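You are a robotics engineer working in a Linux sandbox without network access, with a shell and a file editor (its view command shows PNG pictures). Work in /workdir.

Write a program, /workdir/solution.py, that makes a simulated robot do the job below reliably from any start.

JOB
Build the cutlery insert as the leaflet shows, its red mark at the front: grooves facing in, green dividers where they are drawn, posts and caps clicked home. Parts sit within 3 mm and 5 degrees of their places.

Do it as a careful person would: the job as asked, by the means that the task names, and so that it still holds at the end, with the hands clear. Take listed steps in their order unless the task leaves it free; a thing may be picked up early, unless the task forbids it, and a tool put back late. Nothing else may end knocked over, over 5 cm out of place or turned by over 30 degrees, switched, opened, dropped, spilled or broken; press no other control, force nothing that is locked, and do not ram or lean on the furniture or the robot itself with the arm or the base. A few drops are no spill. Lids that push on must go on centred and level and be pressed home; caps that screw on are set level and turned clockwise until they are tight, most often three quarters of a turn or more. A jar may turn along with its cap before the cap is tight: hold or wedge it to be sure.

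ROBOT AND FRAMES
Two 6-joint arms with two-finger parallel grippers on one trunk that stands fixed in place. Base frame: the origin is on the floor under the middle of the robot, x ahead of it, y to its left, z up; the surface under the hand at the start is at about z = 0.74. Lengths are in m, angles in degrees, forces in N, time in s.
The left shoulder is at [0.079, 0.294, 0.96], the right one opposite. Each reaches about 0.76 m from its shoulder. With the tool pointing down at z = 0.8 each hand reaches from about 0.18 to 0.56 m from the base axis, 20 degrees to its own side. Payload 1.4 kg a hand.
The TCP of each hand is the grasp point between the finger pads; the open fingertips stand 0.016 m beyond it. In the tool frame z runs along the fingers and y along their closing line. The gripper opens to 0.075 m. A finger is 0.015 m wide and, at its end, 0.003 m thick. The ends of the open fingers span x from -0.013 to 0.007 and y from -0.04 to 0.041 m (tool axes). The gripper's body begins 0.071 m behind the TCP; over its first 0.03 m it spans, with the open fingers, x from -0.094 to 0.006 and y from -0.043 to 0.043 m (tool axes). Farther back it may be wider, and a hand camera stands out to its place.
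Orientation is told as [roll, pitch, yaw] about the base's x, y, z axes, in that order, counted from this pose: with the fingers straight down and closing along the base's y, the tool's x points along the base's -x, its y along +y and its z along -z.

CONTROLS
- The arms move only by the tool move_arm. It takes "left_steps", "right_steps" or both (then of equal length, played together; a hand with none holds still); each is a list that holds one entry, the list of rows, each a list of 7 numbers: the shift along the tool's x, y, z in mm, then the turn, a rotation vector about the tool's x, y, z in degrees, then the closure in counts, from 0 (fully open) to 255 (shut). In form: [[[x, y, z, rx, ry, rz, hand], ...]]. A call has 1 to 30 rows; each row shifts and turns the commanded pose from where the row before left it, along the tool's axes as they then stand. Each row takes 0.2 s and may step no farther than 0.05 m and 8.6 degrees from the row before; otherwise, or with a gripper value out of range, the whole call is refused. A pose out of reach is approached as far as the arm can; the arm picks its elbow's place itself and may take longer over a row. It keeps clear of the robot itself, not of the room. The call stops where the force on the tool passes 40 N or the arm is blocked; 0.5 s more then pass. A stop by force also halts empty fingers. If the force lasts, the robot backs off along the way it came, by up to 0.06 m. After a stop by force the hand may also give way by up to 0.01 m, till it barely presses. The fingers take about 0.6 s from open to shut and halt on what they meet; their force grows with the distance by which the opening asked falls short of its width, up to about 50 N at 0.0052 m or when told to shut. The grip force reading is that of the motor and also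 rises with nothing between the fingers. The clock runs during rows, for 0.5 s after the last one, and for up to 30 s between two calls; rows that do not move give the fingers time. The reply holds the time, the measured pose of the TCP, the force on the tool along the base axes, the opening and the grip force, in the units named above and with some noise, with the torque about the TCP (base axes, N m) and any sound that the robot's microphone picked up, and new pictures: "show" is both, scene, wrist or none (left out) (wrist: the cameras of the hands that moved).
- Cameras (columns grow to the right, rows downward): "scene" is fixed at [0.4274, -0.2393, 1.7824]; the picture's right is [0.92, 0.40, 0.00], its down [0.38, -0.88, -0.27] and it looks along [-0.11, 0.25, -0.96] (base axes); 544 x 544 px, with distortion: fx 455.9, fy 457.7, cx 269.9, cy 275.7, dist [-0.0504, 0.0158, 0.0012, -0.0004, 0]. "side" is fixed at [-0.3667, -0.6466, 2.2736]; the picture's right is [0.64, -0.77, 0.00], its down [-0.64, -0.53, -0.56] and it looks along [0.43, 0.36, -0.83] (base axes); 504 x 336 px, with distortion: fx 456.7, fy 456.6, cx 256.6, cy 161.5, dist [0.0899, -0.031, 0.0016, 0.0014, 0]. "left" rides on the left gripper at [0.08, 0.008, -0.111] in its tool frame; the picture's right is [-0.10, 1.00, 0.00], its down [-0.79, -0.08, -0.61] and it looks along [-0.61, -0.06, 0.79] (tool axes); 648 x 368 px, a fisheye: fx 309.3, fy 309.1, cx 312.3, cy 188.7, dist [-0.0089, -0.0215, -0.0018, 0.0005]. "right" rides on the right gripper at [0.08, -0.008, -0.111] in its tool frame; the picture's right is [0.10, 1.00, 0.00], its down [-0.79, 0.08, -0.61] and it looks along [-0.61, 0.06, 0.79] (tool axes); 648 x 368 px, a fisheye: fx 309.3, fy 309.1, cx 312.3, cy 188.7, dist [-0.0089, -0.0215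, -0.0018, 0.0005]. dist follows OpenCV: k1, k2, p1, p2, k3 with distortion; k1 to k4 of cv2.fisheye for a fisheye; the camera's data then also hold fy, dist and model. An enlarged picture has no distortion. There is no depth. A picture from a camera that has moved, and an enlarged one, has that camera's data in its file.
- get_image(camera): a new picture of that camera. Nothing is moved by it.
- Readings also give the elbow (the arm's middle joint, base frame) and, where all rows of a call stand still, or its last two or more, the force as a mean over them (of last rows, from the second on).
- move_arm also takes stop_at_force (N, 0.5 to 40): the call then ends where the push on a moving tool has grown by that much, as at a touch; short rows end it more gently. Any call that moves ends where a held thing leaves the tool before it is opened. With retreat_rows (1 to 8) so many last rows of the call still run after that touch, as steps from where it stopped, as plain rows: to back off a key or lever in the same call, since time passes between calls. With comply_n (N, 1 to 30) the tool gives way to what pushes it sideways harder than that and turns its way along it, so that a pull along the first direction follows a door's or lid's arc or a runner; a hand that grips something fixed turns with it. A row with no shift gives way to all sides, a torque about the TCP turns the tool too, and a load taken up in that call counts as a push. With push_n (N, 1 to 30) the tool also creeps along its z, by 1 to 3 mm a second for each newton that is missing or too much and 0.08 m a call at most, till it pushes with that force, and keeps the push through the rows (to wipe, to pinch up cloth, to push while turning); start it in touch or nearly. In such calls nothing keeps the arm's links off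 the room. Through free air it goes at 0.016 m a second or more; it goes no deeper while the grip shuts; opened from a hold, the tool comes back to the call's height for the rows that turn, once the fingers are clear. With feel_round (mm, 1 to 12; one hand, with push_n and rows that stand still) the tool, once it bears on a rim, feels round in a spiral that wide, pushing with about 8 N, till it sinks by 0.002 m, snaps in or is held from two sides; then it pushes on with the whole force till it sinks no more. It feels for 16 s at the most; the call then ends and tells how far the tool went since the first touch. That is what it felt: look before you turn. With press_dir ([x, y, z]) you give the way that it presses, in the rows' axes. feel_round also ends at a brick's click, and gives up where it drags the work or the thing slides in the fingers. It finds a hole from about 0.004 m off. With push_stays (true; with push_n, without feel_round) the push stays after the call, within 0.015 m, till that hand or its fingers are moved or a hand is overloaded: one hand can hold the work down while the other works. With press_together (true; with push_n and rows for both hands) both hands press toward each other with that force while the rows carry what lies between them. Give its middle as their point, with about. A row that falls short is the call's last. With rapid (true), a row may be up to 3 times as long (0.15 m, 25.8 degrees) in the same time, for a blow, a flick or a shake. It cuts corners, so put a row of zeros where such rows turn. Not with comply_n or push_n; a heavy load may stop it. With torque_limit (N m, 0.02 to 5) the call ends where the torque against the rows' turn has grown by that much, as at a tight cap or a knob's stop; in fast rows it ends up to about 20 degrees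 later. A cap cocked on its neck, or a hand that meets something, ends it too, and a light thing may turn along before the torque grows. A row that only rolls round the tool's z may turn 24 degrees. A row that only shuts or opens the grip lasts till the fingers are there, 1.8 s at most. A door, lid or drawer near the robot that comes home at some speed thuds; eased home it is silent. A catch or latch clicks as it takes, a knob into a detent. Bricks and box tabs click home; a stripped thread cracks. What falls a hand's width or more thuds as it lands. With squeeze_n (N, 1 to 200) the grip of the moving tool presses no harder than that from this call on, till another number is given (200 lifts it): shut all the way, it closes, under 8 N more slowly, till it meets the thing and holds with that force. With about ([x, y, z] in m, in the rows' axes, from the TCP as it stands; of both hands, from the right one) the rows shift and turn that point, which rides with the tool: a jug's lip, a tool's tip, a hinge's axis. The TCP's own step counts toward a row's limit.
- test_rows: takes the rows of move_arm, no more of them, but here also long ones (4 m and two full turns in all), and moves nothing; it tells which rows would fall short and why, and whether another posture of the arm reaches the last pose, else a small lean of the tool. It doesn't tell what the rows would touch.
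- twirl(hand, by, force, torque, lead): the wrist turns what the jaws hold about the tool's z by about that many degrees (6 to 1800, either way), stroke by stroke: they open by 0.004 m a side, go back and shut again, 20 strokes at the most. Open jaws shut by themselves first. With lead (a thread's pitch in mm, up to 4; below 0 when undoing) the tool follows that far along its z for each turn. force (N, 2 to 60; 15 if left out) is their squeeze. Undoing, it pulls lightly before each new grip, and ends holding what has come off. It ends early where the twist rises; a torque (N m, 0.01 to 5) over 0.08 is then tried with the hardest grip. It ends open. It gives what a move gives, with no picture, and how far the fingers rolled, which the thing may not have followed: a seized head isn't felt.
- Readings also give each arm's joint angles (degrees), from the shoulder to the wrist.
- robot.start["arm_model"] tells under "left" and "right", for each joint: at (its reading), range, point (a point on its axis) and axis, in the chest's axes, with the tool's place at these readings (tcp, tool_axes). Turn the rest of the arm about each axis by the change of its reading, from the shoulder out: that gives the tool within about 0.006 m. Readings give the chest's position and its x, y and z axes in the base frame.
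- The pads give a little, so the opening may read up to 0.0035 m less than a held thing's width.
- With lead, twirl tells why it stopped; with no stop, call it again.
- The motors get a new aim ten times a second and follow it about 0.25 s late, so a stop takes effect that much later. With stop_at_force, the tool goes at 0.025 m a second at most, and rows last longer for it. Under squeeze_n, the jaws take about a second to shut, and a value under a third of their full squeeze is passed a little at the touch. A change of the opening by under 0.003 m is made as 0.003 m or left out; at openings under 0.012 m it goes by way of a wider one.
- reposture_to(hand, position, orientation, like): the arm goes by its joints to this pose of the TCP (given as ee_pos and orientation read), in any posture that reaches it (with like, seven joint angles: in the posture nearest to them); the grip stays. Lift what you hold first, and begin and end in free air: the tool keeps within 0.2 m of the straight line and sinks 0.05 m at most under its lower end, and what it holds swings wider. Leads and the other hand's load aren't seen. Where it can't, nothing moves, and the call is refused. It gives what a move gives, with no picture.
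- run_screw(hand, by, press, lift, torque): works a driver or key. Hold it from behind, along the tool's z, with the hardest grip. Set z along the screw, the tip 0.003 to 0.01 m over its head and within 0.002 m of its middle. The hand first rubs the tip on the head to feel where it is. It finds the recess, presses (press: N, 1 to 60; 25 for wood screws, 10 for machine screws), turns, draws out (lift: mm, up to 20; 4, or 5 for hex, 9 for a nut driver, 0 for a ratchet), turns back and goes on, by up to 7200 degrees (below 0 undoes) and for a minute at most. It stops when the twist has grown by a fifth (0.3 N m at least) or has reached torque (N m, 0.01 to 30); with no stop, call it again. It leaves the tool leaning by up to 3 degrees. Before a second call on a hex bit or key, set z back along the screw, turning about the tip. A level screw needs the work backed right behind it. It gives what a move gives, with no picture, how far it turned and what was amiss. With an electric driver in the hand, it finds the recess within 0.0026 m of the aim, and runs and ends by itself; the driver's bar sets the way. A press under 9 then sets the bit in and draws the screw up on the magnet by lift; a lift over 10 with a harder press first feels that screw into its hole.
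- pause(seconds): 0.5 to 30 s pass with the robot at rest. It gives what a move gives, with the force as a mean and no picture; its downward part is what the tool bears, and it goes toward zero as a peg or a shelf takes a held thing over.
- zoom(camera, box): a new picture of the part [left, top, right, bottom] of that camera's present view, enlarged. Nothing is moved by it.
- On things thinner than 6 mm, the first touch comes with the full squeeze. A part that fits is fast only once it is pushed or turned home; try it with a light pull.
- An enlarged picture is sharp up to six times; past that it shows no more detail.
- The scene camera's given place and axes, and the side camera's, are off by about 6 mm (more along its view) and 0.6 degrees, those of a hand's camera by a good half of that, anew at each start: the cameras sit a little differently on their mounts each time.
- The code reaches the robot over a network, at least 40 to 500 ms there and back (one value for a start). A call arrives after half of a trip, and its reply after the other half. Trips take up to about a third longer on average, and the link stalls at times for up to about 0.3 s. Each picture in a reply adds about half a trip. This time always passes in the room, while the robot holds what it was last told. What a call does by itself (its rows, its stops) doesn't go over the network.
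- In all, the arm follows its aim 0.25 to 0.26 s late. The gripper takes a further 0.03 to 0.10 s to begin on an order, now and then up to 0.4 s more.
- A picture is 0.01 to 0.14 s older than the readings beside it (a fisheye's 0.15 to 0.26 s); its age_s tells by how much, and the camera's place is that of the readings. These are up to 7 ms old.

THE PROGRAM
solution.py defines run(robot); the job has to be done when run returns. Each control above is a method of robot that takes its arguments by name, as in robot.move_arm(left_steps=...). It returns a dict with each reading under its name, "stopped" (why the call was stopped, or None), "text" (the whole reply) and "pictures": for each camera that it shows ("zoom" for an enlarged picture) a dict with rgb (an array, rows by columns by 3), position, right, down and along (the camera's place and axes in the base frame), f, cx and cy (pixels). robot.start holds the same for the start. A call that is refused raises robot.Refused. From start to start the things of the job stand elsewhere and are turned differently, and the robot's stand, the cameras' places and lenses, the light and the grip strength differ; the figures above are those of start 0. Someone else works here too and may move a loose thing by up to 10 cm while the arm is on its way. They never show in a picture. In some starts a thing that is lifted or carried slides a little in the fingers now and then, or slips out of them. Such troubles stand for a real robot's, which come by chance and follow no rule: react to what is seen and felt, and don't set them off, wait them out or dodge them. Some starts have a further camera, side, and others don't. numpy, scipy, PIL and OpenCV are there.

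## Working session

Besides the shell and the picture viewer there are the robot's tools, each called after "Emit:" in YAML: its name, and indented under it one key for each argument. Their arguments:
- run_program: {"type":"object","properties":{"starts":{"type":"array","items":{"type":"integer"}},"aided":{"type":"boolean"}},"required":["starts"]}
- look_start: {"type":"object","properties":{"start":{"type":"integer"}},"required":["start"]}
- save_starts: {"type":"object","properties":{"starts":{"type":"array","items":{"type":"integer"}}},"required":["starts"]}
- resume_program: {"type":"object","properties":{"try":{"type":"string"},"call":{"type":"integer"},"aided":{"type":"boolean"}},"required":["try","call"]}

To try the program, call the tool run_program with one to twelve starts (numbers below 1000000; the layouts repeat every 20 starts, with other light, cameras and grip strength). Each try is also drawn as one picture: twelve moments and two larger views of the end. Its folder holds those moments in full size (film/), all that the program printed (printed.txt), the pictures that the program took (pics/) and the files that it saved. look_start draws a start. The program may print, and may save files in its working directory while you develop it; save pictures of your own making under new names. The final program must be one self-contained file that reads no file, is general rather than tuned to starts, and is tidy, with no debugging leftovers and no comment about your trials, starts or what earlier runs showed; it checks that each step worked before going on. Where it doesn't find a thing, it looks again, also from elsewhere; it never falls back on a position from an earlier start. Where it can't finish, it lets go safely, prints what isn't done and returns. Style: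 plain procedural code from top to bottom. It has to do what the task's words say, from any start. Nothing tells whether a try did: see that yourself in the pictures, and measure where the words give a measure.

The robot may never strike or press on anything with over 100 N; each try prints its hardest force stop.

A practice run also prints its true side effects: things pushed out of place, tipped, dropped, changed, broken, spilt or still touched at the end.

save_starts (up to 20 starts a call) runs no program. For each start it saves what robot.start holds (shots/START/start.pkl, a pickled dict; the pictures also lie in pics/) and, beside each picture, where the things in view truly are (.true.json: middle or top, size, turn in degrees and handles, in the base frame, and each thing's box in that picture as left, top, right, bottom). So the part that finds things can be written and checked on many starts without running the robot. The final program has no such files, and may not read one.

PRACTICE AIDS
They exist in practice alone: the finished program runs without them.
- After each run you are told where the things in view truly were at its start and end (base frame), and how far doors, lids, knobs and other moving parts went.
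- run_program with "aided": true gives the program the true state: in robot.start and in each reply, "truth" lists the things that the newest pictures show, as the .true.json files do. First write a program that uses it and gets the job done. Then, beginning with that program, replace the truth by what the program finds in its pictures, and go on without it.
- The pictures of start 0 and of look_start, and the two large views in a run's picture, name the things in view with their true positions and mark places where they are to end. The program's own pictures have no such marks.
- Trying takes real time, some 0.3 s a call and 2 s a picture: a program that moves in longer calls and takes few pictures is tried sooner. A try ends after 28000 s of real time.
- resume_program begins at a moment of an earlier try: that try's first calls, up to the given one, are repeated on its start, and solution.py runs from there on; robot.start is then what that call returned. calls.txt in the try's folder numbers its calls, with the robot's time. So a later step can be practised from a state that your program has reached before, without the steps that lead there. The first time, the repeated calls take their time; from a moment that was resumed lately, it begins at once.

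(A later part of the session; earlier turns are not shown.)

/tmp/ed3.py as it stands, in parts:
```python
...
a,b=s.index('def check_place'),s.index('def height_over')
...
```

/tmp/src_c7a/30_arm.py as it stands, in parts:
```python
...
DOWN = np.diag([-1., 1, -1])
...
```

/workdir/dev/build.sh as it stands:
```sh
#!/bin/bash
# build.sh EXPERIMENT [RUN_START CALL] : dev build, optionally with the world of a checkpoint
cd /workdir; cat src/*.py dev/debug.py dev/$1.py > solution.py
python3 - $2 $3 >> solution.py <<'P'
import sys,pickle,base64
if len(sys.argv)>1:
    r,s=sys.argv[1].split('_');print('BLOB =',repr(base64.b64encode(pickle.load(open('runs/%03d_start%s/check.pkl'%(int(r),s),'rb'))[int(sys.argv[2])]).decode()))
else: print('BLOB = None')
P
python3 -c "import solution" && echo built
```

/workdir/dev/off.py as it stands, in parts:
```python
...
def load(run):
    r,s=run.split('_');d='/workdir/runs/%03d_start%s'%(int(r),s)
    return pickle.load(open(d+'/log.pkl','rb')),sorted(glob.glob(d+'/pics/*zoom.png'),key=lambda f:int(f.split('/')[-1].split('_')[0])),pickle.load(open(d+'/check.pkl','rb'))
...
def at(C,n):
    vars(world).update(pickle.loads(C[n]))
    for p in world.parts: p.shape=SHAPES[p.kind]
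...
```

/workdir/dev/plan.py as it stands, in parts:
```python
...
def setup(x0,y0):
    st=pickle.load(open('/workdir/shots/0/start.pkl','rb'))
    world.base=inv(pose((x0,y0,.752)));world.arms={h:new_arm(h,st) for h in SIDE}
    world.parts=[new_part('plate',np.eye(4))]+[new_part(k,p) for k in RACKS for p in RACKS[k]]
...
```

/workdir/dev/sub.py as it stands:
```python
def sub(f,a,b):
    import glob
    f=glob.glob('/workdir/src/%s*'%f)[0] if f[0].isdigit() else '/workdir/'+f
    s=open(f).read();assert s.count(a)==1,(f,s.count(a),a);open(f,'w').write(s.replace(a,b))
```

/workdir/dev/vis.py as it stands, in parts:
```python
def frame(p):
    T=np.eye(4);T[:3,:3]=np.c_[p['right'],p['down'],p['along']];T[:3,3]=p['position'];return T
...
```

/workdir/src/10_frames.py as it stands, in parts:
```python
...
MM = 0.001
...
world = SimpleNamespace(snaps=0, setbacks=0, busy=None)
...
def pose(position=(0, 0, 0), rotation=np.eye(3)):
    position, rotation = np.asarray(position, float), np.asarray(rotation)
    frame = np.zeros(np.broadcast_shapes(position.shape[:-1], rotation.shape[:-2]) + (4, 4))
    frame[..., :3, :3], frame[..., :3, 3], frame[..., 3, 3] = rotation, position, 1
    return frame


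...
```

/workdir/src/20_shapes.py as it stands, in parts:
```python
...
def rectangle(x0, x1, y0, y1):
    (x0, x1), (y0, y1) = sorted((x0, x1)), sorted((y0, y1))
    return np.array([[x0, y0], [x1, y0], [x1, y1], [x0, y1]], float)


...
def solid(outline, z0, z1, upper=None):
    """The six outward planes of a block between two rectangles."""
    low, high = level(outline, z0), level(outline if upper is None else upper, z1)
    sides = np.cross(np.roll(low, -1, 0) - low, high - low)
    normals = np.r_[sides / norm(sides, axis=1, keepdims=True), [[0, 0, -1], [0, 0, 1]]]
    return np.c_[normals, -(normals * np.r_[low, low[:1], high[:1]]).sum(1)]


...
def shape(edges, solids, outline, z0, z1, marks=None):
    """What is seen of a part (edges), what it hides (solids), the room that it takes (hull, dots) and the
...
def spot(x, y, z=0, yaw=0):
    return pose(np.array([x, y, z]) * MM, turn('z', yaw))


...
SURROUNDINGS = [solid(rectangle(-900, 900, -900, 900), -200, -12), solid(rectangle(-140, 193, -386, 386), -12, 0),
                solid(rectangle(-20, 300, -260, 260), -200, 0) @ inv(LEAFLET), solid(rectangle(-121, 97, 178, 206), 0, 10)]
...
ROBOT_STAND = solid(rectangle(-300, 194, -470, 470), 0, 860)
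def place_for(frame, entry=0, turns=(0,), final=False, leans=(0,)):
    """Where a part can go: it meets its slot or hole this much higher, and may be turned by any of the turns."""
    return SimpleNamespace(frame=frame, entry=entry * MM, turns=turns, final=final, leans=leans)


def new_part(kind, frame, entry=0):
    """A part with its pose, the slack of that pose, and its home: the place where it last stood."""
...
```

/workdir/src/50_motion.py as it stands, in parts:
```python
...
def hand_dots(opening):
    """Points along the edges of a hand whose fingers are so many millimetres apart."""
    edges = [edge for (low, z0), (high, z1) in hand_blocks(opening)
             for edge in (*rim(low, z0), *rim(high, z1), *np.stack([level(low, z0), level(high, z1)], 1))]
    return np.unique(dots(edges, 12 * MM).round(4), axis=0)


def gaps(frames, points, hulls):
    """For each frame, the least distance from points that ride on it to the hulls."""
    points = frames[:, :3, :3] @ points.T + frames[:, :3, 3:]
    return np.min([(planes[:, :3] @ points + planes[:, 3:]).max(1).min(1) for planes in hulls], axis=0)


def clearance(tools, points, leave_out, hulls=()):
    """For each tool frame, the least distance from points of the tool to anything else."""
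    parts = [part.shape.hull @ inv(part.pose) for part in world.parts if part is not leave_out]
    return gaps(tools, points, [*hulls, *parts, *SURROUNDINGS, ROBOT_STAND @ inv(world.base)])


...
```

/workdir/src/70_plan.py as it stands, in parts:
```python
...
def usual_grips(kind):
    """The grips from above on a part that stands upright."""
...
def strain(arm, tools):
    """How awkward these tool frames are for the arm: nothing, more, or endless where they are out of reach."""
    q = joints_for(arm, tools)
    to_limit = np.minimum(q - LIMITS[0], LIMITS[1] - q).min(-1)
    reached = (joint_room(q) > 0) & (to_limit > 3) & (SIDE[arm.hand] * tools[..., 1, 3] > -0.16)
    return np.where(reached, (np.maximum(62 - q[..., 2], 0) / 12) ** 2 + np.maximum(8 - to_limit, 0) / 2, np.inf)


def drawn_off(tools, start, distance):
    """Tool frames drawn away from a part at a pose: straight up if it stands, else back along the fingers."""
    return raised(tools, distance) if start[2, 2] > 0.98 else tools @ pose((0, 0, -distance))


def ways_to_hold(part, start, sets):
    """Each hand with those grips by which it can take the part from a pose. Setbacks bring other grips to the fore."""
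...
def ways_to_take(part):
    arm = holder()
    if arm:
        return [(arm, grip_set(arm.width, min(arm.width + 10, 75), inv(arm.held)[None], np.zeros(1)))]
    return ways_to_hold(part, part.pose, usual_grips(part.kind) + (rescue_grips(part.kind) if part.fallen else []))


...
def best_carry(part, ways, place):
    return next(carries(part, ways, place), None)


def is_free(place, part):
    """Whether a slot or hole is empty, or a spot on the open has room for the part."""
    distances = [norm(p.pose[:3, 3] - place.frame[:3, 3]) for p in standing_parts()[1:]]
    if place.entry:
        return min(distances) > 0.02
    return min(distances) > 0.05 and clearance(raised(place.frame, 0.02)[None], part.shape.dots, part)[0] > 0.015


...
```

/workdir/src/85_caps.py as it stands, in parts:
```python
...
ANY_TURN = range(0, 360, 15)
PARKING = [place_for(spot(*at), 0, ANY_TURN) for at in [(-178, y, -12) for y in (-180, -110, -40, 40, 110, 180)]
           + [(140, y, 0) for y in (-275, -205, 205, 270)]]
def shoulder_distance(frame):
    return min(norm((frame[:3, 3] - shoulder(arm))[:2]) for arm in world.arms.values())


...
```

```bash
cd /workdir; cat dev/plan.py | head -30; python3 - <<'E'
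import pickle
C=pickle.load(open('runs/029_start1/check.pkl','rb'));print(list(C))
E
cat > dev/t11.py <<'E'
from off import *
L,Z,C=load('29_1')
at(C,922); world.setbacks=0
caps=[p for p in world.parts if p.kind=='cap' and not p.done]
for c in caps: print(c.pose[:3,3]/MM,c.pose[2,:3],c.fallen,c.home.frame[:3,3]/MM)
place=place_for(spot(-108,-138, 60.7), 6.5, ANY_TURN, True)
import time
for c in caps:
    w=ways_to_take(c); print([(a.hand,len(g.grips),g.costs.min().round(1)) for a,g in w])
    t=time.time();x=best_carry(c,w,place);print(x and (x.arm.hand,x.cost),time.time()-t)
E
cd dev; python3 t11.py
```

```text
import sys,glob,pickle,time
exec(''.join(open(f).read() for f in sorted(glob.glob('/workdir/src/*.py'))))
np.set_printoptions(precision=0,suppress=True)
def note(*a): pass
def setup(x0,y0):
    st=pickle.load(open('/workdir/shots/0/start.pkl','rb'))
    world.base=inv(pose((x0,y0,.752)));world.arms={h:new_arm(h,st) for h in SIDE}
    world.parts=[new_part('plate',np.eye(4))]+[new_part(k,p) for k in RACKS for p in RACKS[k]]
def tell(part,c):
    q=[joints_for(c.arm,f@c.grip)[2] for f in (part.pose,c.mouth)]
    e=Rotation.from_matrix(c.grip[:3,:3]@DOWN).as_euler('ZYX',True)
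    return f'{c.arm.hand[0]} c{c.cost:.1f} x{c.grip[0,3]/MM:.0f} t{-e[1]:.0f}'+(f' LEAN{c.lean}' if c.lean else '')+(' END' if c.width>50 else '')+f' q{q[0]:.0f}/{q[1]:.0f}'+('' if c.place.final else f' ->st{c.end[:2,3]/MM}{np.arctan2(c.end[1,0],c.end[0,0])/DEG:.0f}')
def fetch(kind,place,stations=()):
    out=[]
    try:
        ps=[p for p in world.parts if p.kind==kind and not p.done]
        for _ in range(3):
            r=best_route(ps,place,stations)
            if not r: raise Trouble()
            part,c=r;out.append(tell(part,c));part.pose=c.end;ps=[part]
            if c.place is place: part.done=True;break
    except Trouble as t: out.append('FAIL')
    print('  ',kind[:5],place.frame[:2,3]/MM,' | '.join(out))
def persist(f,*a): f(*a)
def fit_in(kind,place,stations=()):
    if kind=='cap': world.parts.append(new_part('cap',spot(-178,place.frame[1,3]/2/MM,-12) if x0>.45 else spot(140,place.frame[1,3]/MM*1.6)))
    fetch(kind,place,stations)
if __name__=='__main__':
  for x0,y0 in eval(sys.argv[1]):
    setup(x0,y0);print(x0,y0);t=time.time()
[25, 49, 72, 95, 123, 148, 174, 197, 232, 262, 292, 323, 342, 365, 389, 431, 462, 496, 519, 548, 578, 614, 639, 673, 703, 726, 756, 786, 816, 847, 877, 922, 981]
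[-177.92  109.03  -11.74] [-0.  0.  1.] False [-178.  110.  -12.]
[-178.12   39.76  -11.85] [-0. -0.  1.] False [-178.   40.  -12.]
[]
None 2.09808349609375e-05
[('left', 1, np.float64(0.0)), ('right', 3, np.float64(1.0))]
('right', np.float64(1.0)) 0.03867816925048828
```

```bash
cd /workdir; cat >> dev/t11.py <<'E'
c=caps[0]
for arm in world.arms.values():
    ch=usual_grips('cap')[0]; tools=c.pose@ch.grips
    s=np.maximum(strain(arm, tools), strain(arm, drawn_off(tools, c.pose, 0.028)))
    ok=s<np.inf; print(arm.hand,len(s),ok.sum())
    T=drawn_off(tools[ok],c.pose,.003);P=hand_dots(ch.opening)
    cl=clearance(T,P,c); print(np.sort(cl)[::-1][:10]/MM)
    print(' stand',np.sort(gaps(T,P,[ROBOT_STAND@inv(world.base)]))[::-1][:10]/MM, (gaps(T,P,[ROBOT_STAND@inv(world.base)])>.0025).sum())
    print(' parts',(gaps(T,P,[p.shape.hull@inv(p.pose) for p in world.parts if p is not c])>.0025).sum())
    print(' surr',(gaps(T,P,SURROUNDINGS)>.0025).sum())
    for i in np.argsort(-cl)[:5]:
        print(Rotation.from_matrix(T[i,:3,:3]@DOWN).as_euler('ZYX',True),cl[i]/MM,[(p.kind,(gaps(T[i:i+1],P,[p.shape.hull@inv(p.pose)])[0]/MM).round()) for p in world.parts if p is not c and gaps(T[i:i+1],P,[p.shape.hull@inv(p.pose)])[0]<.004])
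print(inv(world.base)[:3,3])
E
cd dev; python3 t11.py
```

```text
[-177.92  109.03  -11.74] [-0.  0.  1.] False [-178.  110.  -12.]
[-178.12   39.76  -11.85] [-0. -0.  1.] False [-178.   40.  -12.]
[]
None 2.1219253540039062e-05
[('left', 1, np.float64(0.0)), ('right', 3, np.float64(1.0))]
('right', np.float64(1.0)) 0.03609466552734375
left 236 140
[1.75 1.74 1.66 1.56 1.55 1.55 1.55 1.51 1.22 0.74]
 stand [7.3  7.24 7.22 7.21 7.21 5.82 5.59 4.86 3.51 2.68] 10
 parts 86
 surr 139
[-91.01 -35.08   0.34] 1.7501012646231466 [('post', np.float64(2.0))]
[-91.09 -45.08   0.39] 1.7354912741685546 [('post', np.float64(2.0))]
[-91.05 -40.08   0.36] 1.6639492724232208 [('post', np.float64(2.0))]
[-90.89 -15.08   0.29] 1.563988742174366 [('post', np.float64(2.0))]
[-90.81  -0.08   0.28] 1.5542974725195335 []
right 236 143
[1.99 1.96 1.93 1.91 1.89 1.87 1.86 1.85 1.85 1.74]
 stand [13.57  9.92  8.18  7.3   7.24  7.22  7.21  7.21  5.82  5.23] 13
 parts 89
 surr 143
[89.21 -4.92 -0.28] 1.9887691273718922 [('post', np.float64(2.0))]
[89.24 -9.92 -0.28] 1.9572194213808292 [('post', np.float64(4.0))]
[ 89.26 -14.92  -0.29] 1.929401165355532 []
[ 89.29 -19.92  -0.3 ] 1.9055483770500647 []
[ 89.32 -24.92  -0.31] 1.8858648946148415 []
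[ 0.43 -0.    0.75]
```

```bash
cd /workdir; cat > /tmp/e.py <<'E'
import sys; sys.path.insert(0,'dev')
from sub import sub
sub('70','''def ways_to_hold(part, start, sets):''','''def ways_to_hold(part, start, sets, hulls=()):''')
sub('70','''hand_dots(choice.opening), part) > 2.5 * MM]''','''hand_dots(choice.opening), part, hulls) > 2.5 * MM]''')
sub('85','''    spots = [place for place in PARKING if shoulder_distance(place.frame) < 0.56 and is_free(place, cap)]
''','''    spots = [place for place in PARKING if shoulder_distance(place.frame) < 0.56 and is_free(place, cap)
             and ways_to_hold(cap, place.frame, usual_grips('cap'), [BUILT_INSERT])]
''')
sub('20','''ROBOT_STAND =''','''BUILT_INSERT = solid(rectangle(-126, 126, -156, 156), 0, 75)
ROBOT_STAND =''')
E
python3 /tmp/e.py
cat > dev/t11.py <<'E'
from off import *
for x0,y0 in ((.385,0),(.39,.05),(.43,0),(.44,0),(.45,.05),(.49,.05),(.54,0),(.54,.05)):
    setup(x0,y0); cap=new_part('cap',spot(170,0)); out=[]
    for place in PARKING:
        if shoulder_distance(place.frame) < 0.56 and is_free(place, cap):
            w=ways_to_hold(cap, place.frame, usual_grips('cap'), [BUILT_INSERT])
            out.append((tuple(int(v) for v in place.frame[:2,3]/MM),sum(len(g.grips) for a,g in w)))
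    print(x0,y0,out)
E
cd dev; python3 t11.py
```

```text
0.385 0 [((140, -275), 44), ((140, -205), 61), ((140, 205), 17), ((140, 270), 41)]
0.39 0.05 [((140, -275), 44), ((140, -205), 58), ((140, 205), 17), ((140, 270), 40)]
0.43 0 [((-178, -180), 0), ((-178, -110), 0), ((-178, -40), 0), ((-178, 40), 0), ((-178, 110), 0), ((-178, 180), 0), ((140, -275), 32), ((140, -205), 45), ((140, 205), 9), ((140, 270), 29)]
0.44 0 [((-178, -180), 7), ((-178, -110), 0), ((-178, -40), 0), ((-178, 40), 0), ((-178, 110), 0), ((-178, 180), 7), ((140, -275), 30), ((140, -205), 28), ((140, 205), 4), ((140, 270), 23)]
0.45 0.05 [((-178, -180), 12), ((-178, -110), 6), ((-178, -40), 6), ((-178, 40), 6), ((-178, 110), 6), ((-178, 180), 15), ((140, -275), 22), ((140, -205), 11), ((140, 205), 2), ((140, 270), 10)]
0.49 0.05 [((-178, -180), 40), ((-178, -110), 23), ((-178, -40), 24), ((-178, 40), 23), ((-178, 110), 23), ((-178, 180), 34)]
0.54 0 [((-178, -180), 71), ((-178, -110), 59), ((-178, -40), 59), ((-178, 40), 59), ((-178, 110), 59), ((-178, 180), 61)]
0.54 0.05 [((-178, -180), 70), ((-178, -110), 60), ((-178, -40), 57), ((-178, 40), 60), ((-178, 110), 45), ((-178, 180), 64)]
```

View /workdir/start0/pics/000_side.png

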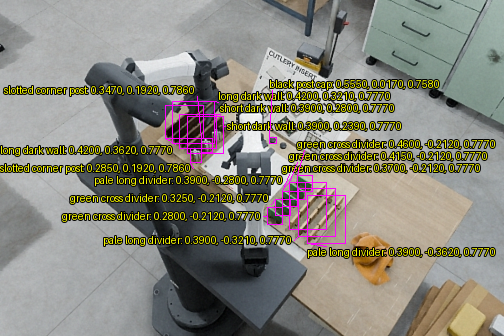

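```bash
cd /workdir; dev/build.sh x4; python3 -c "import ast;ast.parse(open('solution.py').read())"
```

```text
built
```

Emit:
run_program:
  starts: [40,41,42,43,44,45,46,47,48,49,50,51]

```text
start 40: the program ran to its end; ended at 1020 s after 739 calls; force stops 0; side effects: none; picture: runs/030_start40/film.png
truly, at the start (base frame, m): long dark wall middle [0.42, 0.362, 0.777], turned 0.0 degrees; short dark wall middle [0.39, 0.28, 0.777], turned 0.0 degrees; long dark wall middle [0.42, 0.321, 0.777], turned 0.0 degrees; short dark wall middle [0.39, 0.239, 0.777], turned 0.0 degrees; pale long divider middle [0.39, -0.28, 0.777], turned 0.0 degrees; pale long divider middle [0.39, -0.321, 0.777], turned 0.0 degrees; pale long divider middle [0.39, -0.362, 0.777], turned 0.0 degrees; green cross divider middle [0.28, -0.212, 0.777], turned -90.0 degrees; green cross divider middle [0.325, -0.212, 0.777], turned -90.0 degrees; green cross divider middle [0.37, -0.212, 0.777], turned -90.0 degrees; green cross divider middle [0.415, -0.212, 0.777], turned -90.0 degrees; green cross divider middle [0.46, -0.212, 0.777], turned -90.0 degrees; slotted corner post middle [0.285, 0.192, 0.786], turned -90.0 degrees; black post cap middle [0.55, 0.128, 0.758], turned -60.0 degrees; slotted corner post middle [0.347, 0.192, 0.786], turned -90.0 degrees; black post cap middle [0.555, 0.017, 0.758], turned -69.0 degrees
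truly, at the end (base frame, m): long dark wall middle [0.281, 0.0, 0.787], turned -90.0 degrees; short dark wall middle [0.39, 0.138, 0.787], turned 180.0 degrees; long dark wall middle [0.498, 0.0, 0.787], turned 90.0 degrees; short dark wall middle [0.389, -0.138, 0.787], turned 0.0 degrees; pale long divider middle [0.39, 0.069, 0.787], turned 0.0 degrees; pale long divider middle [0.39, -0.001, 0.787], turned 0.0 degrees; pale long divider middle [0.39, -0.069, 0.787], turned 0.0 degrees; green cross divider middle [0.442, 0.104, 0.787], turned -90.0 degrees; green cross divider middle [0.441, -0.035, 0.787], turned -90.0 degrees; green cross divider middle [0.39, 0.034, 0.787], turned -90.0 degrees; green cross divider middle [0.338, 0.105, 0.787], turned -90.0 degrees; green cross divider middle [0.337, -0.104, 0.787], turned -90.0 degrees; slotted corner post middle [0.497, -0.138, 0.786], turned -90.0 degrees; black post cap middle [0.498, 0.138, 0.819], turned -60.0 degrees; slotted corner post middle [0.498, 0.138, 0.786], turned -90.0 degrees; black post cap middle [0.282, 0.138, 0.819], turned -69.0 degrees

start 41: the program ran to its end; ended at 1274 s after 1026 calls; force stops 0; side effects: none; picture: runs/030_start41/film.png
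truly, at the start (base frame, m): long dark wall middle [0.47, 0.362, 0.777], turned 0.0 degrees; short dark wall middle [0.44, 0.28, 0.777], turned 0.0 degrees; long dark wall middle [0.47, 0.321, 0.777], turned 0.0 degrees; short dark wall middle [0.44, 0.239, 0.777], turned 0.0 degrees; pale long divider middle [0.44, -0.28, 0.777], turned 0.0 degrees; pale long divider middle [0.44, -0.321, 0.777], turned 0.0 degrees; pale long divider middle [0.44, -0.362, 0.777], turned 0.0 degrees; green cross divider middle [0.33, -0.212, 0.777], turned -90.0 degrees; green cross divider middle [0.375, -0.212, 0.777], turned -90.0 degrees; green cross divider middle [0.42, -0.212, 0.777], turned -90.0 degrees; green cross divider middle [0.465, -0.212, 0.777], turned -90.0 degrees; green cross divider middle [0.51, -0.212, 0.777], turned -90.0 degrees; slotted corner post middle [0.335, 0.192, 0.786], turned -90.0 degrees; black post cap middle [0.616, 0.126, 0.758], turned 135.0 degrees; slotted corner post middle [0.397, 0.192, 0.786], turned -90.0 degrees; black post cap middle [0.61, 0.035, 0.758], turned -90.0 degrees
truly, at the end (base frame, m): long dark wall middle [0.332, 0.0, 0.787], turned -90.0 degrees; short dark wall middle [0.44, 0.139, 0.787], turned 180.0 degrees; long dark wall middle [0.548, 0.0, 0.787], turned 90.0 degrees; short dark wall middle [0.44, -0.138, 0.787], turned 0.0 degrees; pale long divider middle [0.44, 0.069, 0.787], turned 0.0 degrees; pale long divider middle [0.44, 0.0, 0.787], turned 0.0 degrees; pale long divider middle [0.44, -0.069, 0.787], turned 0.0 degrees; green cross divider middle [0.492, -0.035, 0.787], turned -89.0 degrees; green cross divider middle [0.44, 0.034, 0.787], turned -90.0 degrees; green cross divider middle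 [0.492, 0.104, 0.787], turned -90.0 degrees; green cross divider middle [0.388, 0.105, 0.787], turned -90.0 degrees; green cross divider middle [0.388, -0.103, 0.787], turned -91.0 degrees; slotted corner post middle [0.548, -0.138, 0.786], turned -180.0 degrees; black post cap middle [0.548, 0.138, 0.819], turned 135.0 degrees; slotted corner post middle [0.332, -0.138, 0.786], turned -90.0 degrees; black post cap middle [0.332, 0.138, 0.819], turned -5.0 degrees

start 42: the program ran to its end; ended at 1060 s after 861 calls; force stops 0; side effects: none; picture: runs/030_start42/film.png
truly, at the start (base frame, m): long dark wall middle [0.47, 0.412, 0.777], turned 0.0 degrees; short dark wall middle [0.44, 0.33, 0.777], turned 0.0 degrees; long dark wall middle [0.47, 0.371, 0.777], turned 0.0 degrees; short dark wall middle [0.44, 0.289, 0.777], turned 0.0 degrees; pale long divider middle [0.44, -0.23, 0.777], turned 0.0 degrees; pale long divider middle [0.44, -0.271, 0.777], turned 0.0 degrees; pale long divider middle [0.44, -0.312, 0.777], turned 0.0 degrees; green cross divider middle [0.33, -0.162, 0.777], turned -90.0 degrees; green cross divider middle [0.375, -0.162, 0.777], turned -90.0 degrees; green cross divider middle [0.42, -0.162, 0.777], turned -90.0 degrees; green cross divider middle [0.465, -0.162, 0.777], turned -90.0 degrees; green cross divider middle [0.51, -0.162, 0.777], turned -90.0 degrees; slotted corner post middle [0.335, 0.242, 0.786], turned -90.0 degrees; black post cap middle [0.61, 0.194, 0.758], turned -74.0 degrees; slotted corner post middle [0.397, 0.242, 0.786], turned -90.0 degrees; black post cap middle [0.61, 0.085, 0.758], turned -90.0 degrees
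truly, at the end (base frame, m): long dark wall middle [0.331, 0.051, 0.787], turned -90.0 degrees; short dark wall middle [0.44, 0.189, 0.787], turned -180.0 degrees; long dark wall middle [0.548, 0.05, 0.787], turned 90.0 degrees; short dark wall middle [0.439, -0.088, 0.787], turned 0.0 degrees; pale long divider middle [0.44, 0.12, 0.787], turned 0.0 degrees; pale long divider middle [0.439, 0.051, 0.787], turned 0.0 degrees; pale long divider middle [0.439, -0.019, 0.787], turned 0.0 degrees; green cross divider middle [0.492, 0.154, 0.787], turned -90.0 degrees; green cross divider middle [0.491, 0.016, 0.787], turned -90.0 degrees; green cross divider middle [0.439, 0.085, 0.787], turned -91.0 degrees; green cross divider middle [0.388, 0.154, 0.787], turned -90.0 degrees; green cross divider middle [0.387, -0.053, 0.787], turned -90.0 degrees; slotted corner post middle [0.331, -0.088, 0.786], turned -90.0 degrees; black post cap middle [0.331, 0.188, 0.819], turned -76.0 degrees; slotted corner post middle [0.547, -0.088, 0.786], turned -89.0 degrees; black post cap middle [0.331, -0.088, 0.819], turned -91.0 degrees

start 43: the program ran to its end; ended at 1249 s after 908 calls; force stops 0; side effects: none; picture: runs/030_start43/film.png
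truly, at the start (base frame, m): long dark wall middle [0.47, 0.362, 0.777], turned 0.0 degrees; short dark wall middle [0.44, 0.28, 0.777], turned 0.0 degrees; long dark wall middle [0.47, 0.321, 0.777], turned 0.0 degrees; short dark wall middle [0.44, 0.239, 0.777], turned 0.0 degrees; pale long divider middle [0.44, -0.28, 0.777], turned 0.0 degrees; pale long divider middle [0.44, -0.321, 0.777], turned 0.0 degrees; pale long divider middle [0.44, -0.362, 0.777], turned 0.0 degrees; green cross divider middle [0.33, -0.212, 0.777], turned -90.0 degrees; green cross divider middle [0.375, -0.212, 0.777], turned -90.0 degrees; green cross divider middle [0.42, -0.212, 0.777], turned -90.0 degrees; green cross divider middle [0.465, -0.212, 0.777], turned -90.0 degrees; green cross divider middle [0.51, -0.212, 0.777], turned -90.0 degrees; slotted corner post middle [0.335, 0.192, 0.786], turned -90.0 degrees; black post cap middle [0.62, 0.166, 0.758], turned 162.0 degrees; slotted corner post middle [0.397, 0.192, 0.786], turned -90.0 degrees; black post cap middle [0.61, 0.035, 0.758], turned -90.0 degrees
truly, at the end (base frame, m): long dark wall middle [0.331, 0.001, 0.787], turned -90.0 degrees; short dark wall middle [0.439, 0.139, 0.787], turned 180.0 degrees; long dark wall middle [0.547, 0.001, 0.787], turned 90.0 degrees; short dark wall middle [0.439, -0.138, 0.787], turned 0.0 degrees; pale long divider middle [0.439, 0.07, 0.787], turned 0.0 degrees; pale long divider middle [0.438, 0.001, 0.787], turned 0.0 degrees; pale long divider middle [0.439, -0.068, 0.787], turned 0.0 degrees; green cross divider middle [0.491, -0.033, 0.787], turned -90.0 degrees; green cross divider middle [0.387, 0.105, 0.787], turned -90.0 degrees; green cross divider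 middle [0.491, 0.104, 0.787], turned -90.0 degrees; green cross divider middle [0.439, 0.036, 0.787], turned 90.0 degrees; green cross divider middle [0.387, -0.103, 0.787], turned -90.0 degrees; slotted corner post middle [0.547, -0.138, 0.786], turned -180.0 degrees; black post cap middle [0.331, -0.138, 0.819], turned -169.0 degrees; slotted corner post middle [0.331, -0.138, 0.786], turned -90.0 degrees; black post cap middle [0.547, 0.138, 0.819], turned -91.0 degrees

start 44: the program ran to its end; ended at 1289 s after 833 calls; force stops 0; side effects: none; picture: runs/030_start44/film.png
truly, at the start (base frame, m): long dark wall middle [0.47, 0.362, 0.777], turned 0.0 degrees; short dark wall middle [0.44, 0.28, 0.777], turned 0.0 degrees; long dark wall middle [0.47, 0.321, 0.777], turned 0.0 degrees; short dark wall middle [0.44, 0.239, 0.777], turned 0.0 degrees; pale long divider middle [0.44, -0.28, 0.777], turned 0.0 degrees; pale long divider middle [0.44, -0.321, 0.777], turned 0.0 degrees; pale long divider middle [0.44, -0.362, 0.777], turned 0.0 degrees; green cross divider middle [0.33, -0.212, 0.777], turned -90.0 degrees; green cross divider middle [0.375, -0.212, 0.777], turned -90.0 degrees; green cross divider middle [0.42, -0.212, 0.777], turned -90.0 degrees; green cross divider middle [0.465, -0.212, 0.777], turned -90.0 degrees; green cross divider middle [0.51, -0.212, 0.777], turned -90.0 degrees; slotted corner post middle [0.335, 0.192, 0.786], turned -90.0 degrees; black post cap middle [0.613, 0.151, 0.758], turned -23.0 degrees; slotted corner post middle [0.397, 0.192, 0.786], turned -90.0 degrees; black post cap middle [0.61, 0.035, 0.758], turned -90.0 degrees
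truly, at the end (base frame, m): long dark wall middle [0.331, 0.0, 0.787], turned -90.0 degrees; short dark wall middle [0.439, 0.138, 0.787], turned -180.0 degrees; long dark wall middle [0.547, 0.0, 0.787], turned 90.0 degrees; short dark wall middle [0.44, -0.139, 0.787], turned 0.0 degrees; pale long divider middle [0.439, 0.069, 0.787], turned 0.0 degrees; pale long divider middle [0.439, 0.0, 0.787], turned 0.0 degrees; pale long divider middle [0.44, -0.069, 0.787], turned 0.0 degrees; green cross divider middle [0.491, -0.035, 0.787], turned -90.0 degrees; green cross divider middle [0.388, 0.104, 0.787], turned -90.0 degrees; green cross divider middle [0.491, 0.103, 0.787], turned -90.0 degrees; green cross divider middle [0.44, 0.035, 0.787], turned 90.0 degrees; green cross divider middle [0.388, -0.105, 0.787], turned -90.0 degrees; slotted corner post middle [0.547, -0.138, 0.786], turned 179.0 degrees; black post cap middle [0.331, -0.138, 0.819], turned -68.0 degrees; slotted corner post middle [0.331, -0.138, 0.786], turned -90.0 degrees; black post cap middle [0.547, 0.138, 0.819], turned -91.0 degrees

start 45: the program ran to its end; ended at 1546 s after 1061 calls; force stops 0; side effects: none; picture: runs/030_start45/film.png
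truly, at the start (base frame, m): long dark wall middle [0.47, 0.412, 0.777], turned 0.0 degrees; short dark wall middle [0.44, 0.33, 0.777], turned 0.0 degrees; long dark wall middle [0.47, 0.371, 0.777], turned 0.0 degrees; short dark wall middle [0.44, 0.289, 0.777], turned 0.0 degrees; pale long divider middle [0.44, -0.23, 0.777], turned 0.0 degrees; pale long divider middle [0.44, -0.271, 0.777], turned 0.0 degrees; pale long divider middle [0.44, -0.312, 0.777], turned 0.0 degrees; green cross divider middle [0.33, -0.162, 0.777], turned -90.0 degrees; green cross divider middle [0.375, -0.162, 0.777], turned -90.0 degrees; green cross divider middle [0.42, -0.162, 0.777], turned -90.0 degrees; green cross divider middle [0.465, -0.162, 0.777], turned -90.0 degrees; green cross divider middle [0.51, -0.162, 0.777], turned -90.0 degrees; slotted corner post middle [0.335, 0.242, 0.786], turned -90.0 degrees; black post cap middle [0.61, 0.155, 0.758], turned -90.0 degrees; slotted corner post middle [0.397, 0.242, 0.786], turned -90.0 degrees; black post cap middle [0.61, 0.085, 0.758], turned -90.0 degrees
truly, at the end (base frame, m): long dark wall middle [0.331, 0.05, 0.787], turned -90.0 degrees; short dark wall middle [0.44, 0.188, 0.787], turned -180.0 degrees; long dark wall middle [0.548, 0.05, 0.787], turned 90.0 degrees; short dark wall middle [0.44, -0.088, 0.787], turned 0.0 degrees; pale long divider middle [0.441, 0.118, 0.787], turned 0.0 degrees; pale long divider middle [0.441, 0.05, 0.787], turned 0.0 degrees; pale long divider middle [0.441, -0.019, 0.787], turned 0.0 degrees; green cross divider middle [0.492, 0.153, 0.787], turned -89.0 degrees; green cross divider middle [0.492, 0.015, 0.787], turned -90.0 degrees; green cross divider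 middle [0.44, 0.084, 0.787], turned -90.0 degrees; green cross divider middle [0.388, 0.153, 0.787], turned -90.0 degrees; green cross divider middle [0.388, -0.054, 0.787], turned -91.0 degrees; slotted corner post middle [0.332, -0.088, 0.786], turned -89.0 degrees; black post cap middle [0.331, 0.188, 0.819], turned 150.0 degrees; slotted corner post middle [0.548, -0.088, 0.786], turned -91.0 degrees; black post cap middle [0.547, 0.188, 0.819], turned -89.0 degrees

start 46: the program ran to its end; ended at 1247 s after 886 calls; force stops 0; side effects: none; picture: runs/030_start46/film.png
truly, at the start (base frame, m): long dark wall middle [0.47, 0.362, 0.777], turned 0.0 degrees; short dark wall middle [0.44, 0.28, 0.777], turned 0.0 degrees; long dark wall middle [0.47, 0.321, 0.777], turned 0.0 degrees; short dark wall middle [0.44, 0.239, 0.777], turned 0.0 degrees; pale long divider middle [0.44, -0.28, 0.777], turned 0.0 degrees; pale long divider middle [0.44, -0.321, 0.777], turned 0.0 degrees; pale long divider middle [0.44, -0.362, 0.777], turned 0.0 degrees; green cross divider middle [0.33, -0.212, 0.777], turned -90.0 degrees; green cross divider middle [0.375, -0.212, 0.777], turned -90.0 degrees; green cross divider middle [0.42, -0.212, 0.777], turned -90.0 degrees; green cross divider middle [0.465, -0.212, 0.777], turned -90.0 degrees; green cross divider middle [0.51, -0.212, 0.777], turned -90.0 degrees; slotted corner post middle [0.335, 0.192, 0.786], turned -90.0 degrees; black post cap middle [0.595, 0.094, 0.758], turned -122.0 degrees; slotted corner post middle [0.397, 0.192, 0.786], turned -90.0 degrees; black post cap middle [0.61, 0.035, 0.758], turned -90.0 degrees
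truly, at the end (base frame, m): long dark wall middle [0.331, 0.0, 0.787], turned -90.0 degrees; short dark wall middle [0.439, 0.138, 0.787], turned -180.0 degrees; long dark wall middle [0.547, 0.001, 0.787], turned 90.0 degrees; short dark wall middle [0.439, -0.138, 0.787], turned 0.0 degrees; pale long divider middle [0.439, 0.069, 0.787], turned 0.0 degrees; pale long divider middle [0.439, 0.0, 0.787], turned 0.0 degrees; pale long divider middle [0.439, -0.068, 0.787], turned 0.0 degrees; green cross divider middle [0.491, -0.034, 0.787], turned -90.0 degrees; green cross divider middle [0.491, 0.104, 0.787], turned -90.0 degrees; green cross divider middle [0.387, 0.104, 0.787], turned -90.0 degrees; green cross divider middle [0.439, 0.035, 0.787], turned 90.0 degrees; green cross divider middle [0.387, -0.103, 0.787], turned -90.0 degrees; slotted corner post middle [0.547, -0.138, 0.786], turned 179.0 degrees; black post cap middle [0.547, 0.138, 0.819], turned -121.0 degrees; slotted corner post middle [0.331, -0.138, 0.786], turned -90.0 degrees; black post cap middle [0.331, -0.138, 0.819], turned -119.0 degrees

start 47: the program ran to its end; ended at 1332 s after 910 calls; force stops 0; side effects: none; picture: runs/030_start47/film.png
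truly, at the start (base frame, m): long dark wall middle [0.47, 0.412, 0.777], turned 0.0 degrees; short dark wall middle [0.44, 0.33, 0.777], turned 0.0 degrees; long dark wall middle [0.47, 0.371, 0.777], turned 0.0 degrees; short dark wall middle [0.44, 0.289, 0.777], turned 0.0 degrees; pale long divider middle [0.44, -0.23, 0.777], turned 0.0 degrees; pale long divider middle [0.44, -0.271, 0.777], turned 0.0 degrees; pale long divider middle [0.44, -0.312, 0.777], turned 0.0 degrees; green cross divider middle [0.33, -0.162, 0.777], turned -90.0 degrees; green cross divider middle [0.375, -0.162, 0.777], turned -90.0 degrees; green cross divider middle [0.42, -0.162, 0.777], turned -90.0 degrees; green cross divider middle [0.465, -0.162, 0.777], turned -90.0 degrees; green cross divider middle [0.51, -0.162, 0.777], turned -90.0 degrees; slotted corner post middle [0.335, 0.242, 0.786], turned -90.0 degrees; black post cap middle [0.626, 0.173, 0.758], turned -101.0 degrees; slotted corner post middle [0.397, 0.242, 0.786], turned -90.0 degrees; black post cap middle [0.61, 0.085, 0.758], turned -90.0 degrees
truly, at the end (base frame, m): long dark wall middle [0.331, 0.05, 0.787], turned -90.0 degrees; short dark wall middle [0.44, 0.188, 0.787], turned -180.0 degrees; long dark wall middle [0.548, 0.05, 0.787], turned 90.0 degrees; short dark wall middle [0.44, -0.088, 0.787], turned 0.0 degrees; pale long divider middle [0.44, 0.119, 0.787], turned 0.0 degrees; pale long divider middle [0.441, 0.05, 0.787], turned 0.0 degrees; pale long divider middle [0.441, -0.019, 0.787], turned 0.0 degrees; green cross divider middle [0.492, 0.154, 0.787], turned -90.0 degrees; green cross divider middle [0.492, 0.016, 0.787], turned -90.0 degrees; green cross divider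 middle [0.44, 0.085, 0.787], turned -90.0 degrees; green cross divider middle [0.388, 0.154, 0.787], turned -90.0 degrees; green cross divider middle [0.389, -0.055, 0.787], turned -90.0 degrees; slotted corner post middle [0.332, -0.088, 0.786], turned -90.0 degrees; black post cap middle [0.331, 0.188, 0.819], turned -102.0 degrees; slotted corner post middle [0.548, -0.088, 0.786], turned -91.0 degrees; black post cap middle [0.547, 0.188, 0.819], turned -120.0 degrees

start 48: the program ran to its end; ended at 938 s after 563 calls; force stops 0; side effects: none; picture: runs/030_start48/film.png
truly, at the start (base frame, m): long dark wall middle [0.57, 0.412, 0.777], turned 0.0 degrees; short dark wall middle [0.54, 0.33, 0.777], turned 0.0 degrees; long dark wall middle [0.57, 0.371, 0.777], turned 0.0 degrees; short dark wall middle [0.54, 0.289, 0.777], turned 0.0 degrees; pale long divider middle [0.54, -0.23, 0.777], turned 0.0 degrees; pale long divider middle [0.54, -0.271, 0.777], turned 0.0 degrees; pale long divider middle [0.54, -0.312, 0.777], turned 0.0 degrees; green cross divider middle [0.43, -0.162, 0.777], turned -90.0 degrees; green cross divider middle [0.475, -0.162, 0.777], turned -90.0 degrees; green cross divider middle [0.52, -0.162, 0.777], turned -90.0 degrees; green cross divider middle [0.565, -0.162, 0.777], turned -90.0 degrees; green cross divider middle [0.61, -0.162, 0.777], turned -90.0 degrees; slotted corner post middle [0.435, 0.242, 0.786], turned -90.0 degrees; black post cap middle [0.71, 0.155, 0.758], turned -90.0 degrees; slotted corner post middle [0.497, 0.242, 0.786], turned -90.0 degrees; black post cap middle [0.698, 0.101, 0.758], turned 140.0 degrees
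truly, at the end (base frame, m): long dark wall middle [0.432, 0.051, 0.787], turned -90.0 degrees; short dark wall middle [0.54, 0.33, 0.777], turned 0.0 degrees; long dark wall middle [0.648, 0.051, 0.787], turned 90.0 degrees; short dark wall middle [0.54, -0.088, 0.787], turned 0.0 degrees; pale long divider middle [0.54, -0.23, 0.777], turned 0.0 degrees; pale long divider middle [0.54, -0.271, 0.777], turned 0.0 degrees; pale long divider middle [0.54, -0.312, 0.777], turned 0.0 degrees; green cross divider middle [0.43, -0.162, 0.777], turned -90.0 degrees; green cross divider middle [0.475, -0.162, 0.777], turned -90.0 degrees; green cross divider middle [0.52, -0.162, 0.777], turned -90.0 degrees; green cross divider middle [0.565, -0.162, 0.777], turned -90.0 degrees; green cross divider middle [0.61, -0.162, 0.777], turned -90.0 degrees; slotted corner post middle [0.648, -0.088, 0.786], turned 179.0 degrees; black post cap middle [0.363, 0.161, 0.746], turned -46.0 degrees; slotted corner post middle [0.432, -0.087, 0.786], turned -90.0 degrees; black post cap middle [0.363, 0.091, 0.746], turned -175.0 degrees
Stopped, as no hand can bring a short wall to its place. Not fitted: 1 x short wall, 3 x pale divider, 5 x green divider, 4 x cap

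start 49: the program ran to its end; ended at 1083 s after 882 calls; force stops 0; side effects: none; picture: runs/030_start49/film.png
truly, at the start (base frame, m): long dark wall middle [0.47, 0.412, 0.777], turned 0.0 degrees; short dark wall middle [0.44, 0.33, 0.777], turned 0.0 degrees; long dark wall middle [0.47, 0.371, 0.777], turned 0.0 degrees; short dark wall middle [0.44, 0.289, 0.777], turned 0.0 degrees; pale long divider middle [0.44, -0.23, 0.777], turned 0.0 degrees; pale long divider middle [0.44, -0.271, 0.777], turned 0.0 degrees; pale long divider middle [0.44, -0.312, 0.777], turned 0.0 degrees; green cross divider middle [0.33, -0.162, 0.777], turned -90.0 degrees; green cross divider middle [0.375, -0.162, 0.777], turned -90.0 degrees; green cross divider middle [0.42, -0.162, 0.777], turned -90.0 degrees; green cross divider middle [0.465, -0.162, 0.777], turned -90.0 degrees; green cross divider middle [0.51, -0.162, 0.777], turned -90.0 degrees; slotted corner post middle [0.335, 0.242, 0.786], turned -90.0 degrees; black post cap middle [0.597, 0.218, 0.758], turned -142.0 degrees; slotted corner post middle [0.397, 0.242, 0.786], turned -90.0 degrees; black post cap middle [0.61, 0.085, 0.758], turned -90.0 degrees
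truly, at the end (base frame, m): long dark wall middle [0.331, 0.051, 0.787], turned -90.0 degrees; short dark wall middle [0.44, 0.189, 0.787], turned 180.0 degrees; long dark wall middle [0.548, 0.051, 0.787], turned 90.0 degrees; short dark wall middle [0.439, -0.088, 0.787], turned 0.0 degrees; pale long divider middle [0.44, 0.12, 0.787], turned 0.0 degrees; pale long divider middle [0.438, 0.051, 0.787], turned 0.0 degrees; pale long divider middle [0.439, -0.018, 0.787], turned 0.0 degrees; green cross divider middle [0.491, 0.155, 0.787], turned -90.0 degrees; green cross divider middle [0.491, 0.017, 0.787], turned -90.0 degrees; green cross divider middle [0.439, 0.085, 0.787], turned -91.0 degrees; green cross divider middle [0.388, 0.155, 0.787], turned -90.0 degrees; green cross divider middle [0.387, -0.053, 0.787], turned -90.0 degrees; slotted corner post middle [0.331, -0.088, 0.786], turned -90.0 degrees; black post cap middle [0.331, 0.188, 0.819], turned -142.0 degrees; slotted corner post middle [0.547, -0.087, 0.786], turned -89.0 degrees; black post cap middle [0.331, -0.088, 0.819], turned -91.0 degrees

start 50: the program ran to its end; ended at 1469 s after 1216 calls; force stops 0; side effects: none; picture: runs/030_start50/film.png
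truly, at the start (base frame, m): long dark wall middle [0.57, 0.412, 0.777], turned 0.0 degrees; short dark wall middle [0.54, 0.33, 0.777], turned 0.0 degrees; long dark wall middle [0.57, 0.371, 0.777], turned 0.0 degrees; short dark wall middle [0.54, 0.289, 0.777], turned 0.0 degrees; pale long divider middle [0.54, -0.23, 0.777], turned 0.0 degrees; pale long divider middle [0.54, -0.271, 0.777], turned 0.0 degrees; pale long divider middle [0.54, -0.312, 0.777], turned 0.0 degrees; green cross divider middle [0.43, -0.162, 0.777], turned -90.0 degrees; green cross divider middle [0.475, -0.162, 0.777], turned -90.0 degrees; green cross divider middle [0.52, -0.162, 0.777], turned -90.0 degrees; green cross divider middle [0.565, -0.162, 0.777], turned -90.0 degrees; green cross divider middle [0.61, -0.162, 0.777], turned -90.0 degrees; slotted corner post middle [0.435, 0.242, 0.786], turned -90.0 degrees; black post cap middle [0.71, 0.155, 0.758], turned -90.0 degrees; slotted corner post middle [0.497, 0.242, 0.786], turned -90.0 degrees; black post cap middle [0.71, 0.085, 0.758], turned -90.0 degrees
truly, at the end (base frame, m): long dark wall middle [0.431, 0.051, 0.787], turned -90.0 degrees; short dark wall middle [0.54, 0.188, 0.787], turned -180.0 degrees; long dark wall middle [0.647, 0.05, 0.787], turned 90.0 degrees; short dark wall middle [0.539, -0.088, 0.787], turned 0.0 degrees; pale long divider middle [0.54, 0.12, 0.787], turned 0.0 degrees; pale long divider middle [0.54, 0.051, 0.787], turned 0.0 degrees; pale long divider middle [0.539, -0.019, 0.787], turned 0.0 degrees; green cross divider middle [0.591, 0.154, 0.787], turned -90.0 degrees; green cross divider middle [0.591, 0.016, 0.787], turned -91.0 degrees; green cross divider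 middle [0.539, 0.086, 0.787], turned -90.0 degrees; green cross divider middle [0.488, 0.154, 0.787], turned -90.0 degrees; green cross divider middle [0.487, -0.054, 0.787], turned -89.0 degrees; slotted corner post middle [0.647, -0.088, 0.786], turned -88.0 degrees; black post cap middle [0.431, 0.188, 0.819], turned -93.0 degrees; slotted corner post middle [0.431, -0.088, 0.786], turned -90.0 degrees; black post cap middle [0.431, -0.088, 0.819], turned -94.0 degrees

start 51: the program ran to its end; ended at 1425 s after 1083 calls; force stops 0; side effects: none; picture: runs/030_start51/film.png
truly, at the start (base frame, m): long dark wall middle [0.57, 0.362, 0.777], turned 0.0 degrees; short dark wall middle [0.54, 0.28, 0.777], turned 0.0 degrees; long dark wall middle [0.57, 0.321, 0.777], turned 0.0 degrees; short dark wall middle [0.54, 0.239, 0.777], turned 0.0 degrees; pale long divider middle [0.54, -0.28, 0.777], turned 0.0 degrees; pale long divider middle [0.54, -0.321, 0.777], turned 0.0 degrees; pale long divider middle [0.54, -0.362, 0.777], turned 0.0 degrees; green cross divider middle [0.43, -0.212, 0.777], turned -90.0 degrees; green cross divider middle [0.475, -0.212, 0.777], turned -90.0 degrees; green cross divider middle [0.52, -0.212, 0.777], turned -90.0 degrees; green cross divider middle [0.565, -0.212, 0.777], turned -90.0 degrees; green cross divider middle [0.61, -0.212, 0.777], turned -90.0 degrees; slotted corner post middle [0.435, 0.192, 0.786], turned -90.0 degrees; black post cap middle [0.7, 0.103, 0.758], turned -15.0 degrees; slotted corner post middle [0.497, 0.192, 0.786], turned -90.0 degrees; black post cap middle [0.71, 0.035, 0.758], turned -90.0 degrees
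truly, at the end (base frame, m): long dark wall middle [0.431, 0.0, 0.787], turned -90.0 degrees; short dark wall middle [0.539, 0.138, 0.787], turned 180.0 degrees; long dark wall middle [0.647, 0.0, 0.787], turned 90.0 degrees; short dark wall middle [0.539, -0.138, 0.787], turned 0.0 degrees; pale long divider middle [0.538, 0.069, 0.787], turned 0.0 degrees; pale long divider middle [0.539, 0.0, 0.787], turned 0.0 degrees; pale long divider middle [0.539, -0.069, 0.787], turned 0.0 degrees; green cross divider middle [0.59, 0.103, 0.787], turned -90.0 degrees; green cross divider middle [0.591, -0.034, 0.787], turned -90.0 degrees; green cross divider middle [0.538, 0.035, 0.787], turned -90.0 degrees; green cross divider middle [0.486, 0.104, 0.787], turned -90.0 degrees; green cross divider middle [0.487, -0.103, 0.787], turned -90.0 degrees; slotted corner post middle [0.647, -0.138, 0.786], turned 180.0 degrees; black post cap middle [0.431, 0.138, 0.819], turned -15.0 degrees; slotted corner post middle [0.431, -0.138, 0.786], turned -91.0 degrees; black post cap middle [0.431, -0.138, 0.819], turned -91.0 degrees
```

```bash
cd /workdir; python3 dev/st.py 30 6 | cut -c1-200 | head -70
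```

```text
030_start40 calls 739 nudges 186 p32 p32 p20 p32 c20 c20 c32 c26
     n523 [910] green divider right 0.0 w 6.0 to[0.34.5]: shift [ 1.6 -0.2  4.5 -0.4  0.7 -0.3] 0.70
030_start41 calls 1026 nudges 281 p26 p32 p32 c26 c26 c32 c20
     n59 travel left lacking 0
     n114 ! trouble the cap is not to be seen in the fingers
     n384 post left 0.2 w 26.0 to[-108.-138.]: 5 landings
     n748 [1301] green divider right 0.8 w 6.0 to[52.-34.5]: shift [ 1.   0.6  2.4 -0.1  4.4 -1.1] 0.67
     n759 green divider right 0.8 w 6.0 to[52.-34.5]: 2 landings
     n868 travel left lacking 3
030_start42 calls 861 nudges 226 p32 p26 p26 p32 c20 c32 c20 c26
     n126 post left 2.7 w 26.0 to[108.-138.]: the arm was blocked; the command ['heard: snap']
     n682 green divider right 1.1 w 6.0 to[-52.103.5]: 2 landings
030_start43 calls 908 nudges 240 p20 p20 p20 p26 c20 c32 c20 c32
     n63 travel left lacking 0
     n772 ! trouble the cap is not where it was
     n780 ! found cap 3 0.84 [170. 135. 7.] [-0.02 0.02 1. ]
     n882 ! trouble the cap is not to be seen in the fingers
030_start44 calls 833 nudges 184 p32 p20 p32 p32 c26 c20 c20 c26
     n62 travel left lacking 3
     n143 [237] post right 0.4 w 26.0 to[108.-138.]: shift [ 9.2  0.3 21.7 -0.3 -3.4 -0. ] 0.62
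030_start45 calls 1061 nudges 352 p32 p32 p32 p20 c20 c32 c20 c20
     n141 post left 3.1 w 26.0 to[108.-138.]: the arm was blocked; the command ['heard: snap']
     n512 pale divider right 2.1 w 10.0 to[0.69.]: 3 landings
     n947 cap right 0.5 w 28.0 to[108.-138.]: 4 landings
030_start46 calls 886 nudges 207 p20 p26 p20 p32 c32 c20 c26 c20
     n37 travel left lacking 0
     n49 travel left lacking 1
     n95 ! trouble the cap is not to be seen in the fingers
     n101 ! trouble the cap is not to be seen in the fingers
     n114 ! trouble the cap is not where it was put
     n122 ! found cap 3 0.82 [142. 269. 6.] [-0. -0. 1.]
030_start47 calls 910 nudges 255 p32 p26 p32 p32 c20 c26 c20 c32
     n119 travel left lacking 0
     n162 post left 2.6 w 26.0 to[108.-138.]: the arm was blocked; the command ['heard: snap']
030_start48 calls 563 nudges 135 p32 p26 p26 p20
     n36 travel left lacking 1
     n53 travel left lacking 3
     n64 travel left lacking 1
     n78 touch cap right [ 22. 77. 53. -7. 93. -86.] [20.88 6.93 -3.67]
     n110 travel right lacking 3
     n122 touch cap left [ 25. 83. 41. 0. 80. -99.] [ 17.13 -13.8 -3.67]
030_start49 calls 882 nudges 225 p26 p37 p26 p32 c32 c37 c20 c26
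     n173 touch post left [13. 47. 71. 42. 89. 1.] [ 0. 0. -1.]
     n759 cap right 0.4 w 28.0 to[108.-138.]: 2 landings
     n797 touch cap left [13. 47. 68. 44. 89. 1.] [0. 0. 0.]
030_start50 calls 1216 nudges 412 p26 p26 p20 p26 c20 c20 c20 c32
     n107 touch cap left [ 24. 77. 54. -10. 101. 96.] [21.67 -3.81 -3.67]
     n158 travel left lacking 3
     n450 long wall left 12.2 lean 24 w 10.0 to[108.0.]: 2 landings
     n1127 cap left 1.0 w 28.0 to[108.138.]: 3 landings
030_start51 calls 1083 nudges 308 p32 p26 p20 p26 c20 c26 c20 c20
     n53 touch cap left [ 21. 74. 54. 1. 95. -86.] [20.99 -6.59 -3.67]
     n85 travel left lacking 2
     n99 touch cap right [ 22. 77. 53. -7. 77. -95.] [17.52 13.31 -3.67]
     n130 travel right lacking 1
     n144 touch cap left [ 23. 81. 47. -3. 80. -96.] [ 17.48 -13.35 -3.67]
     n174 travel left lacking 2
```

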